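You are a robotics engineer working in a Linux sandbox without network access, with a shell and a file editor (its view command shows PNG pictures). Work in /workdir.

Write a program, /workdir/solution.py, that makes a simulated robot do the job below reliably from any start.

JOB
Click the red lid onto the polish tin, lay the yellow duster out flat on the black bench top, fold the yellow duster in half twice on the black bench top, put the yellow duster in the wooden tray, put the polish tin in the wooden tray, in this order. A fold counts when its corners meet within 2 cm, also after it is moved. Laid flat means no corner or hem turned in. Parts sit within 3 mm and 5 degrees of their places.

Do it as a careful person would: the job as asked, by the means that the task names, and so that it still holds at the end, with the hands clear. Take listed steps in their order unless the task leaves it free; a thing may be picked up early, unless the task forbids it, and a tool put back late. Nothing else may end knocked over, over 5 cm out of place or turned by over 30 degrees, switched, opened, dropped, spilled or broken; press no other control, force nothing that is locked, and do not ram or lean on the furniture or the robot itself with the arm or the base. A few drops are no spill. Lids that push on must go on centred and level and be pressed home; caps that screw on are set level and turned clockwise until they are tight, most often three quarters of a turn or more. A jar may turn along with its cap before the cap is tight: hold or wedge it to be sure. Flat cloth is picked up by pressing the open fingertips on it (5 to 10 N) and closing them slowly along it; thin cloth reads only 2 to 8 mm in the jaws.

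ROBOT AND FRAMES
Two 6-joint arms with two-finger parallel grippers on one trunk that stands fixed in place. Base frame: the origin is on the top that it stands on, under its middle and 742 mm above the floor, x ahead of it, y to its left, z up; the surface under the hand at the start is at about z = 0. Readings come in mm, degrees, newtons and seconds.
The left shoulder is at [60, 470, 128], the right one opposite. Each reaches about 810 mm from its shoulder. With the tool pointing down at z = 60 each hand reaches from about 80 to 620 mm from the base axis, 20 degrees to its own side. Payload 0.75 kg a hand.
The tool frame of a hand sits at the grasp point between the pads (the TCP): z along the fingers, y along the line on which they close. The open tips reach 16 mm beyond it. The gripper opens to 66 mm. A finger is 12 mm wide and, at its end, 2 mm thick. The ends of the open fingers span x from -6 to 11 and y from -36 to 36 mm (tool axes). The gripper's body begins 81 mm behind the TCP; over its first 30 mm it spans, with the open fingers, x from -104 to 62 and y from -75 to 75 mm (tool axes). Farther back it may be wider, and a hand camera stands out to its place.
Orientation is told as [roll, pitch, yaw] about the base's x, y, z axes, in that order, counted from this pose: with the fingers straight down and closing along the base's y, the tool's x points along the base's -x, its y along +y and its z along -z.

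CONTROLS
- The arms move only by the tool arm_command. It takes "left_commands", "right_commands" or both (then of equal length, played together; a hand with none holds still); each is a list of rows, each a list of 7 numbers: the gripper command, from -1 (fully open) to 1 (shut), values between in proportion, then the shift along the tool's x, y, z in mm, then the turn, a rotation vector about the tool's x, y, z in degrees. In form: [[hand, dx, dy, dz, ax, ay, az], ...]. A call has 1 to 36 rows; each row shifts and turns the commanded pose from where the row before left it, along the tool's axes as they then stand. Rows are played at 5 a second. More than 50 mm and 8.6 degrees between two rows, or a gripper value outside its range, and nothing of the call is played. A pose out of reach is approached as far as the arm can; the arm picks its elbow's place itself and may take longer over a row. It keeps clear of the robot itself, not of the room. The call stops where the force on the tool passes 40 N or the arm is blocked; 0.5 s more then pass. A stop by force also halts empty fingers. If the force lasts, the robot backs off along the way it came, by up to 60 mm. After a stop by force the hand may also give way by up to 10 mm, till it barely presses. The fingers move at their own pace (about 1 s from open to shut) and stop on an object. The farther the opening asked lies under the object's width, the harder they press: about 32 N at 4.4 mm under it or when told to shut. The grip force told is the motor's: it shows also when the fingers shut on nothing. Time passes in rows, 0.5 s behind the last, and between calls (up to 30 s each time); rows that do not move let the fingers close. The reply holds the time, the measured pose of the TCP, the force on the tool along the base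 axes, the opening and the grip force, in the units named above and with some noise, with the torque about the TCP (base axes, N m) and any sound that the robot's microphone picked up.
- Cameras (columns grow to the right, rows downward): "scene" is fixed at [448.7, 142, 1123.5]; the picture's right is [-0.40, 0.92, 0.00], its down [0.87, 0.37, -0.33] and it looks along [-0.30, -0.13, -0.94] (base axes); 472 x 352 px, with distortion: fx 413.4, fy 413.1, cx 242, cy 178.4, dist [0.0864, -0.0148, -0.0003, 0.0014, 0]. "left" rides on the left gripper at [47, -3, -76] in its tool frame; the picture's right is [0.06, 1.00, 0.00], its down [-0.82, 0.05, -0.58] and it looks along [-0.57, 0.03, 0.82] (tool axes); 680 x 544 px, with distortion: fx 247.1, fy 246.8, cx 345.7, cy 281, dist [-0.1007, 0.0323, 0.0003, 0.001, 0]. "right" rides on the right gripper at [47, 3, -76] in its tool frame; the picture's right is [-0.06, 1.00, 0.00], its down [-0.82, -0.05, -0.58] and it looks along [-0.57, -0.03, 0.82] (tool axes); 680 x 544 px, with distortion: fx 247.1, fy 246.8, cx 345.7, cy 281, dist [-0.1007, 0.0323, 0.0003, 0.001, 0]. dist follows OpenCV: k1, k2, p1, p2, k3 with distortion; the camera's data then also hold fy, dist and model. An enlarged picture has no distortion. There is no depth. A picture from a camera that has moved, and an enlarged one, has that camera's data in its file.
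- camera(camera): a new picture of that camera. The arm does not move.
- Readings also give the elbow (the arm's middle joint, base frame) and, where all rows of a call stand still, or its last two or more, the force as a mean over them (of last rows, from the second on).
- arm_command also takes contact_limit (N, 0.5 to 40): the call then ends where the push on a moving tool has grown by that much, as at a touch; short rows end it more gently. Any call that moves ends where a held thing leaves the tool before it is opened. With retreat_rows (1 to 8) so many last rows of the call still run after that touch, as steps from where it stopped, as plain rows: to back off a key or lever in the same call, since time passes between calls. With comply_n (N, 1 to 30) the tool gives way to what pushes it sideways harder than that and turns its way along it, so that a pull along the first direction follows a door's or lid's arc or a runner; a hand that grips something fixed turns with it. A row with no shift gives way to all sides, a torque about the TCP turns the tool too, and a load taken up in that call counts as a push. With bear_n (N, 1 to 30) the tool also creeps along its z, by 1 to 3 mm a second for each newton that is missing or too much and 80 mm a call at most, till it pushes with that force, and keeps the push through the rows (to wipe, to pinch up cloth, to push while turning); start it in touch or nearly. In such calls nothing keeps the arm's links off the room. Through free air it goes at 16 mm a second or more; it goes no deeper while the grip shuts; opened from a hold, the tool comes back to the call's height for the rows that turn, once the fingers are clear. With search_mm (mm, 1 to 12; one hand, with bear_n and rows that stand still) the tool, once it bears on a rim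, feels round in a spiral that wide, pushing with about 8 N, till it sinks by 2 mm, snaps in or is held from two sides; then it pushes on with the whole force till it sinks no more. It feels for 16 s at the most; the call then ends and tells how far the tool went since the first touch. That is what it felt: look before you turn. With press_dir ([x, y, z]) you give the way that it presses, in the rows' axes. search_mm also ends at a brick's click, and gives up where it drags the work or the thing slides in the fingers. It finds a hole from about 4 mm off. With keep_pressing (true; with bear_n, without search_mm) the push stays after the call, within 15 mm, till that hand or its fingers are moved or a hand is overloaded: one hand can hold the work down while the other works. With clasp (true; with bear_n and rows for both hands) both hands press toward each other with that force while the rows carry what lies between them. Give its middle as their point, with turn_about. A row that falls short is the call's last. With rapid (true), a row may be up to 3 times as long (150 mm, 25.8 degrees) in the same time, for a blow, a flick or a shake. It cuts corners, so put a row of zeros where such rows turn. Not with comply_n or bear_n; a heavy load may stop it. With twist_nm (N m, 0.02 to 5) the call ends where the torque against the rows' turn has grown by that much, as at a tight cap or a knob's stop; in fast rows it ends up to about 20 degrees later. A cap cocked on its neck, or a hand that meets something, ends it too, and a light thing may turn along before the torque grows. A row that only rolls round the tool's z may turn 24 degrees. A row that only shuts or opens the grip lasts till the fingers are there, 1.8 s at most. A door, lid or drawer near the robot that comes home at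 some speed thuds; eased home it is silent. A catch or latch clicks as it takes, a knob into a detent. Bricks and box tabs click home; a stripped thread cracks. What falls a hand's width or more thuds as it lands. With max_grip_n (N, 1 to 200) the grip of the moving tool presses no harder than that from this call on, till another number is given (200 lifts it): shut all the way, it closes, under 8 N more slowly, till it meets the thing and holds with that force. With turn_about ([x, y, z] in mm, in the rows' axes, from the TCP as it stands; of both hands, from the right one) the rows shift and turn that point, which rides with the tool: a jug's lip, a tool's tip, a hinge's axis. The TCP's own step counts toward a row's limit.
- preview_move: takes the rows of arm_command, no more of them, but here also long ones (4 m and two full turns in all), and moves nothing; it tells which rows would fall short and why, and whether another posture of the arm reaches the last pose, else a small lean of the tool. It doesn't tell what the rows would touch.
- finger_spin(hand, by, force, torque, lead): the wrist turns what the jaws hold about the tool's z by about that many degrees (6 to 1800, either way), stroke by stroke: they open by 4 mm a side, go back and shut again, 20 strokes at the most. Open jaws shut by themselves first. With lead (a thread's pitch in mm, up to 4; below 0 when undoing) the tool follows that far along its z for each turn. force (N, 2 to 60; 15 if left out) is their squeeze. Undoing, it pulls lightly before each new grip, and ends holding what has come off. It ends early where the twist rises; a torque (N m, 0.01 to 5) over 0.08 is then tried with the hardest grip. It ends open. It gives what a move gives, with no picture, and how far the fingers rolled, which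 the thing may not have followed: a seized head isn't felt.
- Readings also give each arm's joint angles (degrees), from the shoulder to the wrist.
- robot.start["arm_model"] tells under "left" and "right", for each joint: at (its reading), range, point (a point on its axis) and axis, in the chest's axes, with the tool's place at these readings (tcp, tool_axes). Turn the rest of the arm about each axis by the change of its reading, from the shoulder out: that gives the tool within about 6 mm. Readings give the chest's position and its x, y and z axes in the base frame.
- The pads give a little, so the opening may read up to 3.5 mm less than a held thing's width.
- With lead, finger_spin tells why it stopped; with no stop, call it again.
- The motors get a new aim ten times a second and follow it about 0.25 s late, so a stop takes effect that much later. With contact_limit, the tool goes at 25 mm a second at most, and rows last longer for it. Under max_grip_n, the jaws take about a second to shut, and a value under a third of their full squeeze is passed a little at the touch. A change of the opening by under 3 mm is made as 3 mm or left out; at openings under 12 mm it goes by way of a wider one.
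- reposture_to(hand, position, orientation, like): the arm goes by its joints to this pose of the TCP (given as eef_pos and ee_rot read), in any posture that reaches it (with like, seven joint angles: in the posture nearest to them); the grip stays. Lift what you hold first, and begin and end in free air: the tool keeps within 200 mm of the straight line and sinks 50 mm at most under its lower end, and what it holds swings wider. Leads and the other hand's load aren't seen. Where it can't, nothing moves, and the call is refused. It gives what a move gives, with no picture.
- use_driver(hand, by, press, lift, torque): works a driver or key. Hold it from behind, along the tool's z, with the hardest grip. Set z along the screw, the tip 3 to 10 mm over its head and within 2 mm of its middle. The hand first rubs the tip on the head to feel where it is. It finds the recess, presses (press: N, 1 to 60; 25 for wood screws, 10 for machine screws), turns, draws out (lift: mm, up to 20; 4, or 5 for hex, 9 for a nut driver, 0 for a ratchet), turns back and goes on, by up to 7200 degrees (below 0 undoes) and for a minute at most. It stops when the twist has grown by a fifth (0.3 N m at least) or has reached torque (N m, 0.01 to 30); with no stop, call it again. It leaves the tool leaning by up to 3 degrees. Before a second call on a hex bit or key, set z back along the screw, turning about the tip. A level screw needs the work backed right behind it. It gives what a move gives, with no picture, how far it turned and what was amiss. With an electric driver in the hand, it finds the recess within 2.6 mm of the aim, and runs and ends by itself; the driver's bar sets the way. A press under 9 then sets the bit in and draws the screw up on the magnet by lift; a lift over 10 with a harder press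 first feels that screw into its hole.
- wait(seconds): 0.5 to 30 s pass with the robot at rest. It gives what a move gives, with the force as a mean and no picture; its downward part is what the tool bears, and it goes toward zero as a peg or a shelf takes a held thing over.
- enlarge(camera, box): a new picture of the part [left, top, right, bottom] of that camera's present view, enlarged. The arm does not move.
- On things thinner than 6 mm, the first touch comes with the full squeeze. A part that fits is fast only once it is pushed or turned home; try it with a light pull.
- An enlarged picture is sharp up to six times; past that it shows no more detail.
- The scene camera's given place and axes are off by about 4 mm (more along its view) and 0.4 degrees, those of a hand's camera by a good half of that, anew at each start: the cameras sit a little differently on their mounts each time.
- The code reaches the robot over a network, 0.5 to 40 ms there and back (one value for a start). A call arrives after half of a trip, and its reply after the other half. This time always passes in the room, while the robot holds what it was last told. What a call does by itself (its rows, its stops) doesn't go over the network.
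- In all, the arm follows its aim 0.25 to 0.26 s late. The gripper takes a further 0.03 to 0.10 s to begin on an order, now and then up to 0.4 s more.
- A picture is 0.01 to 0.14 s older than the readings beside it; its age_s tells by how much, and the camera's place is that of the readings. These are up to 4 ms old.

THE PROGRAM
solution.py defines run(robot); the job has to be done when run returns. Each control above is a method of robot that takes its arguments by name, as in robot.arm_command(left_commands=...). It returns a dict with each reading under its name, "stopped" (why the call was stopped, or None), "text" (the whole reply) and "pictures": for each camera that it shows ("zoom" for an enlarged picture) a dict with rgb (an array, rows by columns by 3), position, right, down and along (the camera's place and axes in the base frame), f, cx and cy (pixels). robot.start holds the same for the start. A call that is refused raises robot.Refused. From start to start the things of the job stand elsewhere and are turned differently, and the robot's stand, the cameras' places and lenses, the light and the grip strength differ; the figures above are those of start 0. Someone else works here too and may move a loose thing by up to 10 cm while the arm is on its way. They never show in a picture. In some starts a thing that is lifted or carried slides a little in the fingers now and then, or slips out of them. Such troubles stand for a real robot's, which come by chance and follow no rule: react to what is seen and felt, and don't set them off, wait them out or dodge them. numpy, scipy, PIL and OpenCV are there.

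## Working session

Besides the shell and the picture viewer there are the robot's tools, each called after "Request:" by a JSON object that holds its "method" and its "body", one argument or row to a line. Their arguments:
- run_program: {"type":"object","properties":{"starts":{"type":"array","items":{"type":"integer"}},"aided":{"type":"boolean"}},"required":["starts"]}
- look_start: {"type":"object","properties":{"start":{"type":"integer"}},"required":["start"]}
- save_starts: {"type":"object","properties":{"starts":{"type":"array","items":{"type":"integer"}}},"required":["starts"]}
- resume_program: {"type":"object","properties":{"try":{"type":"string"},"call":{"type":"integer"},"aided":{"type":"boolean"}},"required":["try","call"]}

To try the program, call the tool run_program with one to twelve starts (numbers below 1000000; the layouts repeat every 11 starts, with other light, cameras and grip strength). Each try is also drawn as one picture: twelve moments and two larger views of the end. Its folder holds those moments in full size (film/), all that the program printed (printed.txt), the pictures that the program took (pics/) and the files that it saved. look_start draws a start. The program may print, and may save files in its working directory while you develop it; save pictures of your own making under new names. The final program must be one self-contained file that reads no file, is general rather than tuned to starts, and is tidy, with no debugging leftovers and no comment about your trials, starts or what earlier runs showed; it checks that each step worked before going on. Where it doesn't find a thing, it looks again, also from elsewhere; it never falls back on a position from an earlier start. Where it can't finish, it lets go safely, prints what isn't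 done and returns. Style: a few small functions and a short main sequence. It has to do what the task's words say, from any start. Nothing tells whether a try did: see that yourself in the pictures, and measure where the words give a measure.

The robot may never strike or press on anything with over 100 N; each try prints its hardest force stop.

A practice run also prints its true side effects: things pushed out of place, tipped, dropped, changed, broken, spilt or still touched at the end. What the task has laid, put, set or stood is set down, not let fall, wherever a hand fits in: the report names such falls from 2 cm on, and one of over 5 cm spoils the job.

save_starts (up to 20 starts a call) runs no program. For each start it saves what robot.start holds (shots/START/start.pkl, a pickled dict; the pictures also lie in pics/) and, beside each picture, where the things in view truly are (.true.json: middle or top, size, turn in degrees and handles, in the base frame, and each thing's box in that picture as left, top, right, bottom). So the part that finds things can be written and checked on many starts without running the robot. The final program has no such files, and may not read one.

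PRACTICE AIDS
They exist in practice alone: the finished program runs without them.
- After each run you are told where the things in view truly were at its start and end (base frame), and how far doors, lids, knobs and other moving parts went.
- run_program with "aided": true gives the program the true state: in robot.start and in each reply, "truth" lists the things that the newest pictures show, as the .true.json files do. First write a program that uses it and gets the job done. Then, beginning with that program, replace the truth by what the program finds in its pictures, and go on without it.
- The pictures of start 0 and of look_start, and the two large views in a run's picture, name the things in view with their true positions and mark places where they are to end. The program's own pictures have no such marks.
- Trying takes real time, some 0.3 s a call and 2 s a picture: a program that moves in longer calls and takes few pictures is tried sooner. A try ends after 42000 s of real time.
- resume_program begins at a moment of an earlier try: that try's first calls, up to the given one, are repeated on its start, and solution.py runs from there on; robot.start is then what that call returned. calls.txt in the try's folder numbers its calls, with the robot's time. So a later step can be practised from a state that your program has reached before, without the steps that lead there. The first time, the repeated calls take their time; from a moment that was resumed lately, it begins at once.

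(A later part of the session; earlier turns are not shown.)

```bash
cd /workdir; cat src/j_*.py src/k_*.py src/l_*.py src/m_*.py
```

```text
# ---------------------------------------------------------------- taking the duster by its faces, at the bench's front

LIP = 24.0  # how far the duster is slid over the front, so that a finger gets under it
# The way of that finger's tip: how far beyond the front, how high, and the opening.
SHOVEL = (36, 60, 66), (36, -25, 66), (9, -25, 66), (12, -10, 66), (11, 2, 66), (5, 11, 66), (4, 10, 44), (3, 9, 22), (3, 8, 0)
# Its way when a hem is let go: how far ahead, how high, the share of the hand's tilt, and the opening.
RELEASE = (-1, 16, 0.9, 22), (-6, 34, 0.6, 28), (-8, 90, 0, 28)
Station = namedtuple("Station", "tip way tilt opening", defaults=[0.0])  # of a hand's front fingertip, tilted outward along a way


def find_front(rig):
    """The x at which the dark bench ends ahead of the robot; None if it does not end within easy reach."""
    picture, grid = rig.look_at(vec(400, 0, 0), 110), Map((400, 0), 60, 0.5)
    shade, bare = grid.draw(picture, np.float32(picture["rgb"].min(2)), np.float32(~coloured(picture, *YELLOW)))
    rise = np.diff(gaussian_filter1d(np.median(shade * bare + 50 * (1 - bare), axis=0), 3))
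    edge = grid.place((rise.argmax() + 0.5, grid.size / 2))
    return min(edge[0], on_level(picture, project(picture, edge), -28)[0, 0]) if rise.max() > 3 else None


def crossings(points, spot, line):
    """Where a line through a spot inside the outline enters and leaves it."""
    ahead, close = (points - spot) @ line, np.abs((points - spot) @ np.cross(line, Z)) < 12
    return [spot + np.median(np.append(ahead[close & (ahead * sign > 0)], 0)) * line for sign in (-1, 1)]


def side_toward(points, way):
    """The way in which that side of a rectangular outline faces which is turned most nearly to a given way."""
    box = frame(points)
    return max(unit(box - np.roll(box, 1, 0)), key=lambda normal: normal @ way)


def slide(rig, hand, start, goal, twist=0.0):
    """Press the open fingers on the folded duster and slide it to a goal, turning it by an angle. True if that could be done."""
    yaw, steps = outward(hand, goal) - twist / 2, int(max(norm(goal - start) / 12, abs(twist) / 7)) + 2
    path = [tipped(start + share * (goal - start) + 4 * Z, aim(yaw + share * twist)) for share in np.r_[0, 0, 0, 0, np.linspace(0, 1, steps), 1]]
    if not (reachable(hand, *path[0]) and reachable(hand, *path[-1])):
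        return False
    hover(rig, {hand: raised(path[0], 8)}, WIDEST, 6)
    there = undisturbed(rig)
    if there:
        rig.move({hand: [path[0]]}, pace=8)
        landed = at(rig.pose(hand)[0] - path[0][0], 0)
        rig.nudge({hand: path}, bear_n=5, keep_pressing=True)
        point, rot = rig.pose(hand)
        rig.nudge({hand: [(point, rot)] + [(at(path[-1][0] + landed, point[2]), rot)] * 2}, bear_n=5)
    rig.lift([hand], 60)
    return there


def bring_to_front(rig, points, way, length, lane=None):
    """Slide the folded duster till the side that faces along a way juts out over the front, at y = lane if given. Its outline.

    What juts out sags, so it is reckoned from the opposite side and the duster's length.
    """
    for _ in range(5):
        way, middle = side_toward(points, way), frame(points).mean(0)
        edge, twist = crossings(points, middle, way)[0] + length * way, -bearing(way)
        goal = vec(rig.front + LIP, middle[1] if lane is None else lane, 0)
        if abs(edge[0] - goal[0]) < 4.5 and abs(edge[1] - goal[1]) < 12 and abs(twist) < 3.5:
            break
        behind = max(78, edge[0] - rig.front + 50)
        if slide(rig, rig.near, edge - behind * way, goal - behind * X, twist):
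            way = X
        points = survey(rig, 6)
    return points


def holds_at_front(rig, points):
    """For each hand, the place on the bench's front where it takes the duster, and how far that is from the duster's side."""
    way, holds = side_toward(points, X), {}
    inner = crossings(points, frame(points).mean(0), way)[1] - 32 * way
    for hand, inset in ((rig.far, 18), (rig.near, 23)):
        out = np.cross(Z, way) * side(hand)
        spot = crossings(points, inner, out)[1] - inset * out
        holds[hand] = spot + (rig.front - spot[0]) / way[0] * way
    return holds


def shovelling(hold, tilt):
    return [Station(hold + vec(beyond, 0, z), X, tilt, opening) for beyond, z, opening in SHOVEL]


def letting_go(last):
    return [Station(last.tip + ahead * last.way + (z - 13) * Z, last.way, share * last.tilt, opening) for ahead, z, share, opening in RELEASE]


def posed(hand, station, lean):
    """The pose and opening of a hand at a station, where it leans away from the other hand."""
    rot = turn(station.tilt * np.cross(Z, station.way)) @ aim(bearing(station.way) - 90 * side(hand) * np.sign(station.way[0]), lean)
    return *tipped(station.tip - station.opening / 2 * rot[:, 1] * np.sign(rot[:, 1] @ station.way), rot), station.opening


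def within_reach(hand, point, rot):
    """Whether a pose is reached with the wrist bent, and neither close to the shoulder nor at full stretch."""
    wrist = point - TOOL * rot[:, 2] - SHOULDER[hand]
    return norm(wrist[:2]) > 105 and norm(wrist) < 598 and has_room(point, rot) and reachable(hand, point, rot) and inverse(hand, point, rot)[4] > 14


def lean_pairs(courses):
    """The pairs of leans with which the hands can pass their stations side by side."""
    leans = [[lean for lean in range(11, 49, 2) if all(within_reach(hand, *posed(hand, station, lean)[:2]) for station in courses[hand])] for hand in HANDS]
    apart = norm(courses["left"][0].tip - courses["right"][0].tip)
    return [vec(*pair) for pair in product(*leans) if apart + sum(97 * np.sin(a) - 104 * np.cos(a) for a in np.radians(pair)) > 19]


def part(plans, start, stop=None):
    return {hand: poses[start:stop] for hand, poses in plans.items()}


def plan_courses(courses, middle):
    """The poses in which both hands pass their stations; None if they cannot. Their leans may change a little at the middle station."""
    options = [(a, b) for a, b in product(lean_pairs(part(courses, 0, middle)), lean_pairs(part(courses, middle))) if np.abs(a - b).max() < 15]
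    if not options:
        return None
    before, after = min(options, key=lambda option: np.abs(option[0] - option[1]).sum() + np.max(option) + 0.1 * np.sum(option))
    return {hand: [posed(hand, station, (before if k < middle else after)[i]) for k, station in enumerate(courses[hand])] for i, hand in enumerate(HANDS)}


def take_by_faces(rig, plans):
    """Bring a finger of each hand up under the jutting duster, and shut the hands. True if both hold it; else they let go again.

    A finger that is stopped on its way has met the bench, whose front is then taken to be farther out.
    """
    rig.swing({hand: poses[0] for hand, poses in plans.items()})
    rig.move(part(plans, 1, 2), pace=20, ease=True)
    rig.settle({hand: poses[1] for hand, poses in plans.items()})
    if undisturbed(rig):
        if rig.move(part(plans, 2, 3), pace=10) and rig.move(part(plans, 3, 6), pace=6, contact_limit=24):
            rig.move(part(plans, 6, len(SHOVEL)), pace=6, rest=2)
            if all(holds_cloth(rig, hand) for hand in HANDS):
                return True
        else:
            rig.front += 3
    rig.move({hand: [(rig.pose(hand)[0] + vec(4, 0, 0), rig.pose(hand)[1], 30)] * 2 + [poses[1], poses[0]] for hand, poses in plans.items()}, pace=14)
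    return False


# ---------------------------------------------------------------- folding the duster

# The way of the fingertips that lay one end of the strip on the other: the share of the way, how high, and the hands' tilt.
ARC = (0.12, 46, 30), (0.32, 95, 16), (0.52, 126, 4), (0.68, 110, -8), (0.84, 65, -18), (0.96, 27, -18), (1, 13, -18)


def fold(rig, ends, insets, way, crease, drag, pinch, lean=0, stretch=0, tilt=0):
    """Pinch the cloth's middle line near both ends (far hand first), lift it so that the halves hang together, and lay them along a way.

    The crease comes to lie at the given place, once the loose ends have been drawn straight over a length `drag`.
    """
    line = unit(ends[1] - ends[0])
    ahead = np.cross(line, Z) * np.sign(np.cross(line, Z) @ (way + 0.5 * X))
    drape = Drape(sum(ends) / 2, ahead, wrap(bearing(way) - bearing(ahead)), crease - (SIDE / 2 + drag) * way, SIDE / 2, drag)
    spots = {rig.far: ends[0] + insets[0] * line, rig.near: ends[1] - insets[1] * line}
    plans = {hand: first(plan_hand(hand, drape._replace(tilt=share * tilt), spot, bearing(ahead), yaw, pinch.opening, stretch, lean=lean)
                         for share in (1, 0.5, 0) for yaw in yaws_for(hand, spot, bearing(ahead))) for hand, spot in spots.items()}
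    return all(plans.values()) and lift_and_lay(rig, plans, pinch)


def fold_once(rig, points, wider):
    """Fold the flat duster into a strip whose crease faces the tray."""
    s, pairs = side(rig.near), by_hand(rig, squared(points))
    middle, line = sum(pairs.values()).mean(0) / 2, unit(pairs[rig.near].mean(0) - pairs[rig.far].mean(0))
    return fold(rig, crossings(points, middle, line), (9, 9), -s * Y, vec(BACK + SIDE / 2, 13 * s, 0), 50, Pinch(47 + wider, 10), tilt=28)


def fold_again(rig, points, wider):
    """Fold the strip into a square whose new crease faces the robot. The middle line stands square on the strip's open edge."""
    s, (a, b) = side(rig.near), by_hand(rig, corners(points))[rig.near]
    line = unit(np.cross(a - b, Z)) * np.sign(np.cross(a - b, Z)[1] * s)
    ends = crossings(points, (a + b) / 2 - SIDE / 4 * line, line)
    return fold(rig, ends, (10, 14), -X, vec(170, 68 * s, 0), 165, Pinch(46 + wider, 21, 28, layers=(FOUR_LAYERS[0], np.inf)), lean=30, stretch=-4, tilt=12)


def turn_over(rig, points, wider):
    """Take the strip's front end by its faces and lay it on the rear end. True if both hands held it."""
    points = bring_to_front(rig, points, X, SIDE - wider / 2)
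    way, holds = side_toward(points, X), holds_at_front(rig, points)

    def course(hold, tilt, steepest):
        start, rear = hold + 7 * X, crossings(points, hold - 100 * way, way)[0]
        end = rear + (SIDE + 9 - (start - rear) @ way) * way
        arc = [Station(start + share * (end - start) + z * Z, way, max(angle, steepest)) for share, z, angle in ARC]
        return shovelling(hold, tilt) + arc + letting_go(arc[-1])

    plans = first(plan_courses({hand: course(hold, tilt, steepest) for hand, hold in holds.items()}, len(SHOVEL) + 2)
                  for tilt in (45, 40, 35) for steepest in (-18, -12, -6))
    if not (plans and take_by_faces(rig, plans)):
        return False
    follow(rig, part(plans, len(SHOVEL), -len(RELEASE)), 16)
    rig.settle({hand: poses[-len(RELEASE) - 1] for hand, poses in plans.items()}, 2.5, 1)
    rig.move(part(plans, -len(RELEASE)), pace=12)
    return True


def is_strip(points, slack=0):
    return is_folded(points, SIDE, SIDE / 2, slack)


def is_packet(points, slack=0):
    return is_folded(points, SIDE / 2, SIDE / 2, slack)


def fold_twice(rig, points):
    """Make both folds, trying again where the hands have left the duster as it was. Its outline, or None if a fold went wrong."""
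    for step, before, after in ((fold_once, is_flat, is_strip), (turn_over if rig.front else fold_again, is_strip, is_packet)):
        for wider in (0, 4, 8, 2):
            step(rig, points, wider)
            points = survey(rig, 6)
            if not before(points, 12):
                break
        if not after(points):
            return None
    return points


def unfold(rig):
    """Undo the folds, the last one first, by lifting the top layer by its hem. How often the duster was lifted."""
    lifts = 0
    for wider in (0, 3, 6):
        points = survey(rig, 6)
        points += FLOOR * Z * (points[:, 1].mean() * side(rig.far) > 60)
        hem, pinch = X if cover(points) < 0.31 else side(rig.near) * Y, Pinch(48 + wider, 10)
        found = cover(points) < 0.8 and first(plan_sheet(rig, points, edge, drape, pinch.opening, 12)
                                              for _, edge, drape in choices(rig, points, np.zeros(3), 0)[:12] if drape.facing @ hem > 0.8)
        if not found:
            break
        lifts += lift_and_lay(rig, found[0], pinch)
    return lifts


# ---------------------------------------------------------------- the tray

FLOOR, INNER = 6.0, vec(153, 113)  # the height of the tray's floor, and half its inner length and width
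Tray = namedtuple("Tray", "middle length across")  # `length` points ahead, `across` away from where the duster is folded
Berth = namedtuple("Berth", "middle way run_up")  # where the duster is laid, along which way, and how much earlier it touches down
SCOOP, BITE = Pinch(52, 9, 14, layers=FOUR_LAYERS, gap=20), 36.0  # the folded duster is held so far from its last crease
# The way of the fingertips that hold it, on the bench and then in the tray: how far ahead, how high, the hands' tilt, the share of the run-up.
ASCENT = (SCOOP.opening / 2, 7, 6, 0), (0, 45, 6, 0), (-14, 110, 6, 0), (-20, 170, 10, 0)
DESCENT = (-169, 166, 20, 1), (-169, 142, 20, 1), (-139, 118, 20, 1), (-109, 103, 20, 1), (-73, 76, 16, 0.5), (-36, 41, 10, 0), (-12, 18, 6, 0), (0, 12, 3, 0)
LEAVING = (12, 12, 0, 0), (25, 12, 0, 0), (28, 30, 0, 0), (28, 90, 0, 0)


def locate_tray(rig):
    park(rig)
    middle, angle = search(rig, find_tray, "tray")
    length = heading(angle) * np.sign(heading(angle)[0])
    return Tray(middle, length, np.cross(length, Z) * side(rig.near))


def room_in(tray, points):
    """How far the outermost of the points lies inside the tray's walls."""
    return (INNER - np.abs((points - tray.middle) @ np.column_stack([tray.length, tray.across]))).min()


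def plan_carrier(hand, hold, middle, crease, berth, lean):
    """The poses in which a hand gathers up its end of the crease, rises, lays the duster in a berth and leaves; None if it cannot."""
    end = berth.middle + turn(wrap(bearing(berth.way) - bearing(crease)) * Z) @ (hold - middle)
    poses = [reaching(hand, place + (ahead - share * berth.run_up) * way + z * Z, yaw, (yaw,), (lean,), None, tilt * np.cross(Z, way))
             for place, way, course in ((hold, crease, ASCENT), (end, berth.way, DESCENT + LEAVING))
             for yaw in [bearing(way) + 90 * side(hand)] for ahead, z, tilt, share in course]
    if not all(poses) or min(norm((backed(pose, TOOL)[0] - SHOULDER[hand])[:2]) for pose in poses) < 105:
        return None
    return Plan(poses[0], poses[1:len(ASCENT) + 1], poses[len(ASCENT) + 1:-4], [(*pose, width) for pose, width in zip(poses[-4:], (30, 56, 56, 56))])


def plan_carry(rig, points, crease, berths, deeper):
    """The poses in which both hands take the folded duster by its last crease to one of the berths, leaning as evenly as they can."""
    holds, middle = {}, frame(points).mean(0)
    for hand, inset in ((rig.far, 16 + deeper / 4), (rig.near, 23 + deeper / 2)):
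        out = np.cross(crease, Z) * side(hand)
        edge = crossings(points, crossings(points, middle, crease)[1] - 32 * crease, out)[1]
        holds[hand] = crossings(points, edge - 35 * out, crease)[1] + (35 - inset) * out - (BITE + deeper) * crease
    plans = ({hand: plan_carrier(hand, holds[hand], middle, crease, berth, lean if hand == rig.near else 62 + deeper / 2 - lean) for hand in HANDS}
             for lean in range(32, 52, 3) for berth in berths)
    return first(plan for plan in plans if all(plan.values()))


def berths_in(rig, tray):
    """Berths that leave one end of the tray free. Where the tray stands far back, the loose ends are drawn in over its front rim."""
    places = ((50, 36), (60, 30)) if tray.middle[0] < 110 else ((20, 0), (-20, 0))
    return [Berth(at(tray.middle + along * tray.length - aside * tray.across, FLOOR), turn(angle * side(rig.near) * Z) @ -tray.length, run_up)
            for along, run_up in places for aside, angle in ((0, 0), (10, 0), (5, 6), (20, 0), (13, 6), (0, -6), (6, 12))]


def lane_beside(rig, tray):
    """The y at which the folded duster lies at the bench's front: as far toward the tray as leaves room between them."""
    square = [vec(rig.front + LIP - behind, aside, 0) for behind in range(0, 157, 26) for aside in (-78, 78)]
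    return next(y for y in np.arange(30, -400, -5) * side(rig.far) if max(room_in(tray, point + y * Y) for point in square) < -22)


# The way of the fingertips that hold the crease: how far ahead of where they take it, or short of where they leave it, how high, and their tilt.
HOIST = (-5, 50, 32), (-40, 120, 14), (-70, 176, 0)
LOWER = (160, 172, -10), (160, 148, -10), (135, 124, -13), (105, 103, -16), (70, 76, -18), (34, 41, -20), (12, 20, -20), (0, 13, -20)


def places_in(rig, tray):
    """Places for the folded duster that leave one end of the tray free and the hands clear of the other, each with the way it is laid."""
    ways = sorted(product((-38, -22, 22, 34), (1, -1)), key=lambda way: abs(tray.middle[0] + way[0] - 180) + 50 * (way[0] * way[1] > 30) - 8 * way[1])
    return [(at(tray.middle + along * tray.length - aside * tray.across, FLOOR), sign * turn(angle * side(rig.near) * Z) @ tray.length)
            for aside, angle in ((0, 0), (12, 0), (5, 7), (5, -7), (20, 0), (5, 13), (5, -13)) for along, sign in ways]


def carry_by_faces(rig, points, tray):
    """Take the folded duster by the crease that juts out over the front, and lay it in the tray. True if both hands held it."""
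    facing, middle, holds = side_toward(points, X), frame(points).mean(0), holds_at_front(rig, points)

    def course(hold, place, way, tilt, share):
        ahead, aside = np.array([facing, np.cross(Z, facing)]) @ (hold + 7 * X - middle)
        end = place + ahead * way + aside * np.cross(Z, way) * np.sign(way[0])
        up = [Station(hold + vec(beyond, 0, z), X, angle) for beyond, z, angle in HOIST]
        down = [Station(end - short * way + z * Z, -way, share * angle) for short, z, angle in LOWER]
        return shovelling(hold, tilt) + up + down + letting_go(down[-1])

    hung = len(SHOVEL) + len(HOIST)
    plans = first(plan_courses({hand: course(hold, *place, tilt, share) for hand, hold in holds.items()}, hung)
                  for tilt, share in ((45, 1), (45, 0.5), (38, 0.7), (35, 0.2)) for place in places_in(rig, tray))
    if not (plans and take_by_faces(rig, plans)):
        return False
    follow(rig, part(plans, len(SHOVEL), hung + 1), 28, rest=3)
    follow(rig, part(plans, hung + 1, -len(RELEASE)), 24)
    rig.move(part(plans, -len(RELEASE)), pace=12)
    return True


def put_in_tray(rig, points):
    """Lay the folded duster into the tray with both hands. True if it lies there, still folded."""
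    crease = side_toward(points, X if rig.front else -X)
    length = norm(np.subtract(*crossings(points, frame(points).mean(0), crease)))
    for attempt in range(7):
        tray, middle, crease = locate_tray(rig), frame(points).mean(0), side_toward(points, crease)
        if room_in(tray, points) > -3:
            return True
        if room_in(tray, middle) > 30:
            slide(rig, rig.far, at(middle, FLOOR), at(tray.middle + 22 * tray.length, FLOOR))
        elif rig.front:
            carry_by_faces(rig, bring_to_front(rig, points, crease, length, lane_beside(rig, tray)), locate_tray(rig))
        elif plans := plan_carry(rig, points, crease, berths_in(rig, tray), 4 * (attempt % 3)):
            lift_and_lay(rig, plans, SCOOP, middle)
        else:
            slide(rig, rig.near, middle, vec(250, 70 * side(rig.near), 0))
        points = survey(rig, 10)
        if not is_packet(points, 6):
            break
    return False


def pack_tin(rig):
    """Stand the tin in the free end of the tray; the near hand first passes it to where the far one can reach it."""
    for _ in range(8):
        tray, tin, points = locate_tray(rig), find_tin(rig), survey(rig, 10)
        if room_in(tray, tin) > 22:
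            return
        if norm((tin - SHOULDER[rig.far])[:2]) < 565:
            places = [tray.middle + along * tray.length + across * tray.across for along in (-108, 108) for across in (-45, 0, 45)]
            move_tin(rig, rig.far, tin, at(min(places, key=lambda place: depth(points, place)), FLOOR), 44)
        else:
            move_tin(rig, rig.near, tin, vec(260, 25 * side(rig.near), 0), 12)
    raise Trouble("the tin is not in the tray")


# ---------------------------------------------------------------- the job

def pack_duster(rig):
    """Lay the duster out, fold it twice and put it in the tray, beginning anew wherever the folds are spoilt."""
    clear_bench(rig)
    lifts = 0
    while True:
        packet = fold_twice(rig, lay_out(rig, lifts))
        if packet is not None and put_in_tray(rig, packet):
            return
        lifts = unfold(rig)


def give_up(rig):
    """Bring whatever is held down to the bench, and let go of it."""
    for hand in HANDS:
        point, rot = rig.pose(hand)
        if rig.opening[hand] == 0 and holds_cloth(rig, hand):
            rig.move({hand: [(at(point, TIP + 3), rot)]}, pace=8, contact_limit=8)
            rig.grip([hand], WIDEST)


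STEPS = (("the lid is not on the tin", close_tin),
         ("the duster is not folded and in the tray", pack_duster),
         ("the tin is not in the tray", pack_tin))


def run(robot):
    rig, left = Rig(robot), list(STEPS)
    try:
        get_ready(rig)
        while left:
            left[0][1](rig)
            left.pop(0)
    except (Trouble, robot.Refused) as trouble:
        print(f"Stopped, as {trouble}:", "; ".join(name for name, _ in left))
        give_up(rig)
    park(rig)
```

```bash
cd /workdir; cat build.sh; cat dev/devlib.py dev/full.py dev/e34.py dev/cached.py dev/e33.py; cat dev/brief.sh
```

```text
#!/bin/bash
cd /workdir; cat src/[a-y]_*.py dev/devlib.py "$@" > solution.py; python3 -m py_compile solution.py


import pickle, time, os, json, glob
np.set_printoptions(precision=1, suppress=True, linewidth=200)
T0 = time.time(); N = [0]
def log(*a):
    with open('log.txt', 'a') as f: print(*a, file=f)
def start_no(): return int(os.getcwd().split('start')[-1].split('_')[0])
def run_no(): return int(os.getcwd().split('/')[-1][:3]) if 'runs' in os.getcwd() else 0
def now(rig): return f"t={rig.reading['time_s']:.0f}"
def truth(rig, name):
    return ([x for x in rig.reading.get('truth', []) if x['name'] == name and ('centre' in x or 'bench' in name)] + [None])[0]
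def true_corners(rig):
    d = truth(rig, 'yellow duster'); return None if d is None else np.array(d['own_corners'])
def dust(rig, tag=''):
    d = truth(rig, 'yellow duster')
    if d is None: return log('   duster', tag)
    C = np.array(d['own_corners']); D = norm(C[:, None] - C); pairs = min(max(D[0, 1], D[2, 3]), max(D[0, 3], D[1, 2]))
    log('   duster', tag, np.int32(C).tolist(), 'open', d['lies_open'], 'top', d['top_z'], f'pairs {pairs:.0f} all {D.max():.0f} xy {norm(C[:, None, :2] - C[:, :2]).max():.0f}')
def show(rig, tag, hands=HANDS):
    for h in hands:
        p, R = rig.pose(h)
        log(f"   {tag} {now(rig)} {h} tip={fingertips((p, R))} z={np.round(R[:,2],2).tolist()} F={rig.reading[h+'_ft_force']} w={rig.width(h)} q={rig.joints(h)} {rig.reading['stopped'] or ''}")
def keep(name, pic):
    pickle.dump(pic, open(f'k_{name}.pkl', 'wb')); cv2.imwrite(f'k_{name}.png', pic['rgb'][..., ::-1]); return pic
def hooked(name, owner=None):
    def wrapper(f):
        if owner: old = getattr(owner, name); setattr(owner, name, lambda *a, **k: f(old, *a, **k))
        else: old = globals()[name]; globals()[name] = lambda *a, **k: f(old, *a, **k)
    return wrapper
def told(name):
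    @hooked(name)
    def _(old, rig, *a, **k):
        log(f'> {name} {now(rig)}', *[x if not isinstance(x, np.ndarray) or x.size < 4 else '.' for x in a if not isinstance(x, (dict, list, Tray))]); out = old(rig, *a, **k)
        if isinstance(out, (bool, np.bool_)): log(f'< {name} {out}')
        return out
@hooked('look_at', Rig)
def _(old, rig, *a): rig.last = old(rig, *a); return rig.last
@hooked('send', Rig)
def _(old, rig, rows, **k):
    ok = old(rig, rows, **k)
    if not ok: log('   STOP', now(rig), rig.reading['stopped'], {h: (fingertips(rig.pose(h)), rig.reading[h + '_ft_force']) for h in rows})
    return ok
@hooked('survey')
def _(old, rig, *a):
    points = old(rig, *a); N[0] += 1; keep(f'{N[0]:02d}lie', rig.last); q = corners(points)
    if 'truth' in rig.reading: rig.look('scene')
    dust(rig, f"LIE {N[0]} {now(rig)} cover={cover(points):.3f} sides={sides(q)} frame={sides(frame(points))[:2]}")
    pickle.dump((points, truth(rig, 'yellow duster'), rig.calibration.values), open(f't_{N[0]:02d}lie.pkl', 'wb')); return points
@hooked('pinch_up')
def _(old, rig, poses, pinch, *a):
    out = old(rig, poses, pinch, *a)
    log(f'   pinch {now(rig)} {tuple(pinch)} {out}', *[f"{h} at {fingertips(p)[:2]} closing {bearing(p[1][:, 1]):.0f} lean {np.degrees(np.arccos(-p[1][2, 2])):.0f} w={rig.width(h)}" for h, p in poses.items()]); return out
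@hooked('calibrate')
def _(old, rig):
    old(rig); pickle.dump((None, rig.calibration.values), open('cal.pkl', 'wb'))
def begin(robot):
    rig = Rig(robot); rig.near, rig.far = HANDS if start_no() % 11 == 7 else HANDS[::-1]; calibrate(rig); return rig
CAP = 1e9
for name in 'put_lid_on press_lid move_tin fetch draw_out fold_once fold_again turn_over carry_by_faces take_by_faces slide put_in_tray bring_over unfold lay_out'.split(): told(name)
@hooked('survey')
def _(old, rig, *a):
    if not a and rig.reading['time_s'] > CAP: raise Trouble('time is up')
    return old(rig, *a)
@hooked('plan_sheet')
def _(old, rig, points, edge, drape, *a):
    out = old(rig, points, edge, drape, *a)
    if out: log(f"> sheet {'-x' if drape.drag == 70 else '+x' if drape.drag < 50 else '*x'} twist {drape.twist:.0f} length {edge.length:.0f} worth {edge.worth:.2f}")
    return out
@hooked('undisturbed')
def _(old, rig):
    out = old(rig)
    if not out: log('   DISTURBED', now(rig))
    return out
@hooked('locate_tray')
def _(old, rig):
    t = old(rig); log('   tray', t.middle, round(bearing(t.length)), (truth(rig, 'wooden tray') or {}).get('centre')); return t
@hooked('find_tin')
def _(old, rig):
    t = old(rig); log('   tin', now(rig), t, (truth(rig, 'polish tin lid') or {}).get('centre')); return t
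@hooked('follow')
def _(old, rig, paths, pace, rest=0):
    old(rig, paths, pace, rest)
    if rest and norm(np.subtract(*[p[-1][0] for p in paths.values()])) < 400: keep(f'{N[0]:02d}hang', rig.look(rig.near)); dust(rig, f'hang w={[rig.width(h) for h in HANDS]}')
@hooked('press_and_shut')
def _(old, rig, draws, pinch):
    old(rig, draws, pinch)
    if pinch.layers[0]: log('   shut', now(rig), pinch.opening, {h: rig.width(h) for h in draws})
@hooked('nudge', Rig)
def _(old, rig, paths, **k):
    old(rig, paths, **k)
    if k == {'bear_n': 5}: log('   slid, off by', *[rig.pose(h)[0] - p[-1][0] for h, p in paths.items()])
@hooked('tug')
def _(old, rig, pulls):
    log(f'> tug {now(rig)}', *[f"{h} pull at {fingertips(p)[:2]} way {w[:2]} lean {np.degrees(np.arccos(-p[1][2, 2])):.0f};" for h, (p, w) in pulls.items()]); old(rig, pulls)
@hooked('survey')
def _(old, rig, *a):
    points = old(rig, *a)
    if cover(points) > 0.88: log('   flaws', [(int(c.place[0]), int(c.place[1]), round(c.short), bool(c.sharp)) for c in whole_square(points)])
    return points
@hooked('find_front')
def _(old, rig):
    out = old(rig); log('   front', out); return out
@hooked('plan_courses')
def _(old, courses, k):
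    out = old(courses, k)
    if out: log('   plan', {h: (c[0].tilt, c[-5].tilt, [round(np.degrees(np.arcsin(abs(out[h][i][1][:, 2] @ np.cross(c[i].way, Z))))) for i in (0, -1)], c[4].tip, c[-5].tip, round(bearing(c[-1].way))) for h, c in courses.items()})
    return out
S = dict(k=0)
@hooked('part')
def _(old, plans, start, stop=None):
    S['k'] = (start, stop) if not isinstance(plans['left'][0], Station) else 0; return old(plans, start, stop)
@hooked('move', Rig)
def _(old, rig, paths, *a, **k):
    tag, S['k'] = S['k'], 0; out = old(rig, paths, *a, **k)
    names = {(6, 9): 'shut', (9, -3): 'down', (13, -3): 'down'}
    if tag in names:
        goal = [np.round(fingertips(p[-1][:2]), 1).tolist() for p in (paths[h] for h in HANDS)]
        if 'truth' in rig.reading: keep(f'{N[0]:02d}{names[tag]}', rig.look_at(at(rig.pose('left')[0] + rig.pose('right')[0], 0) / 2, 170)); rig.look('scene')
        dust(rig, f"{names[tag]} {now(rig)} goal {goal} tips {[np.round(fingertips(rig.pose(h)), 1).tolist() for h in HANDS]} w={[rig.width(h) for h in HANDS]}")
    return out
CAP = 900
@hooked('calibrate')
def _(old, rig):
    f = [x for x in sorted(glob.glob(f'/workdir/runs/*_start{start_no()}/cal.pkl')) if int(x.split('/')[3][:3]) >= 7]
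    if f: rig.calibration = Calibration(pickle.load(open(f[-1], 'rb'))[1])
    else: old(rig); pickle.dump((None, rig.calibration.values), open('cal.pkl', 'wb'))
CAP = 1e9
def snap(rig, tag, cameras=(), half=170):
    for c in cameras: keep(f'{N[0]:02d}{tag}_{c}', rig.look(c))
    if cameras: keep(f'{N[0]:02d}{tag}_zoom', rig.look_at(at(rig.pose('left')[0] + rig.pose('right')[0], 0) / 2, half))
    rig.look('scene'); dust(rig, f"{tag} {now(rig)} tips {[np.round(fingertips(rig.pose(h)), 1).tolist() for h in HANDS]} w={[rig.width(h) for h in HANDS]}")
for name in 'slide turn_over carry_by_faces take_by_faces'.split(): told(name)
S = dict(k=0)
@hooked('part')
def _(old, plans, start, stop=None):
    S['k'] = (start, stop); return old(plans, start, stop)
@hooked('move', Rig)
def _(old, rig, paths, *a, **k):
    tag, S['k'] = S['k'], 0; out = old(rig, paths, *a, **k)
    names = {(2, 3): 'a_under', (3, 6): 'b_raised', (6, 9): 'c_shut', (9, -3): 'e_down', (9, 13): 'd_hang', (13, -3): 'e_down'}
    if tag in names: log('   goal', [np.round(fingertips(p[-1][:2]), 1).tolist() for p in (paths[h] for h in HANDS)]); snap(rig, names[tag], HANDS)
    return out
@hooked('plan_courses')
def _(old, courses, k):
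    out = old(courses, k); S['k'] = 0
    if out: log('   plan', {h: (c[0].tilt, c[-5].tilt, [round(np.degrees(np.arcsin(abs(out[h][i][1][:, 2] @ np.cross(c[i].way, Z))))) for i in (0, -1)], c[4].tip, c[-5].tip, round(bearing(c[-1].way))) for h, c in courses.items()})
    return out
def run(robot):
    rig = begin(robot); log('T', time.time()); rig.front = find_front(rig) or 406; log('front', rig.front)
    points = survey(rig, 6); crease = -X
    if cover(points) > 0.4:
        turn_over(rig, points); points = survey(rig, 6); crease = X
    if cover(points) < 0.3:
        tray = locate_tray(rig)
        points = bring_to_front(rig, points, crease, norm(np.subtract(*crossings(points, frame(points).mean(0), side_toward(points, crease)))), lane_beside(rig, tray))
        carry_by_faces(rig, points, tray); survey(rig, 10)
    log('T', time.time())
#!/bin/bash
for d in "$@"; do echo "== $d"; grep -h "LIE\|flaws\|> sheet\|> tug\|> draw\|> fetch\|> fold\|> unfold\|> turn\|> carry\|^< take\|> slide\|STOP\|DISTURB\|> rub\|> bring" runs/$d/log.txt | sed -e 's/   duster LIE/L/' -e 's/sides=.*frame/frame/' -e 's/\[\[.*\]\] //' -e 's/ worth.*//' -e 's/ Pinch.*//' -e 's/ pull at.*//' -e 's/cover=//' -e 's/   flaws //' -e 's/True/T/g' -e 's/False/F/g' -e 's/, /,/g' -e 's/\(> [a-z_]*\) t=[0-9]*/\1/' | cut -c1-120 | awk '{printf "%s%s", ($1=="L"?"\n":" | "), $0}' | cut -c1-250; echo; done
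```

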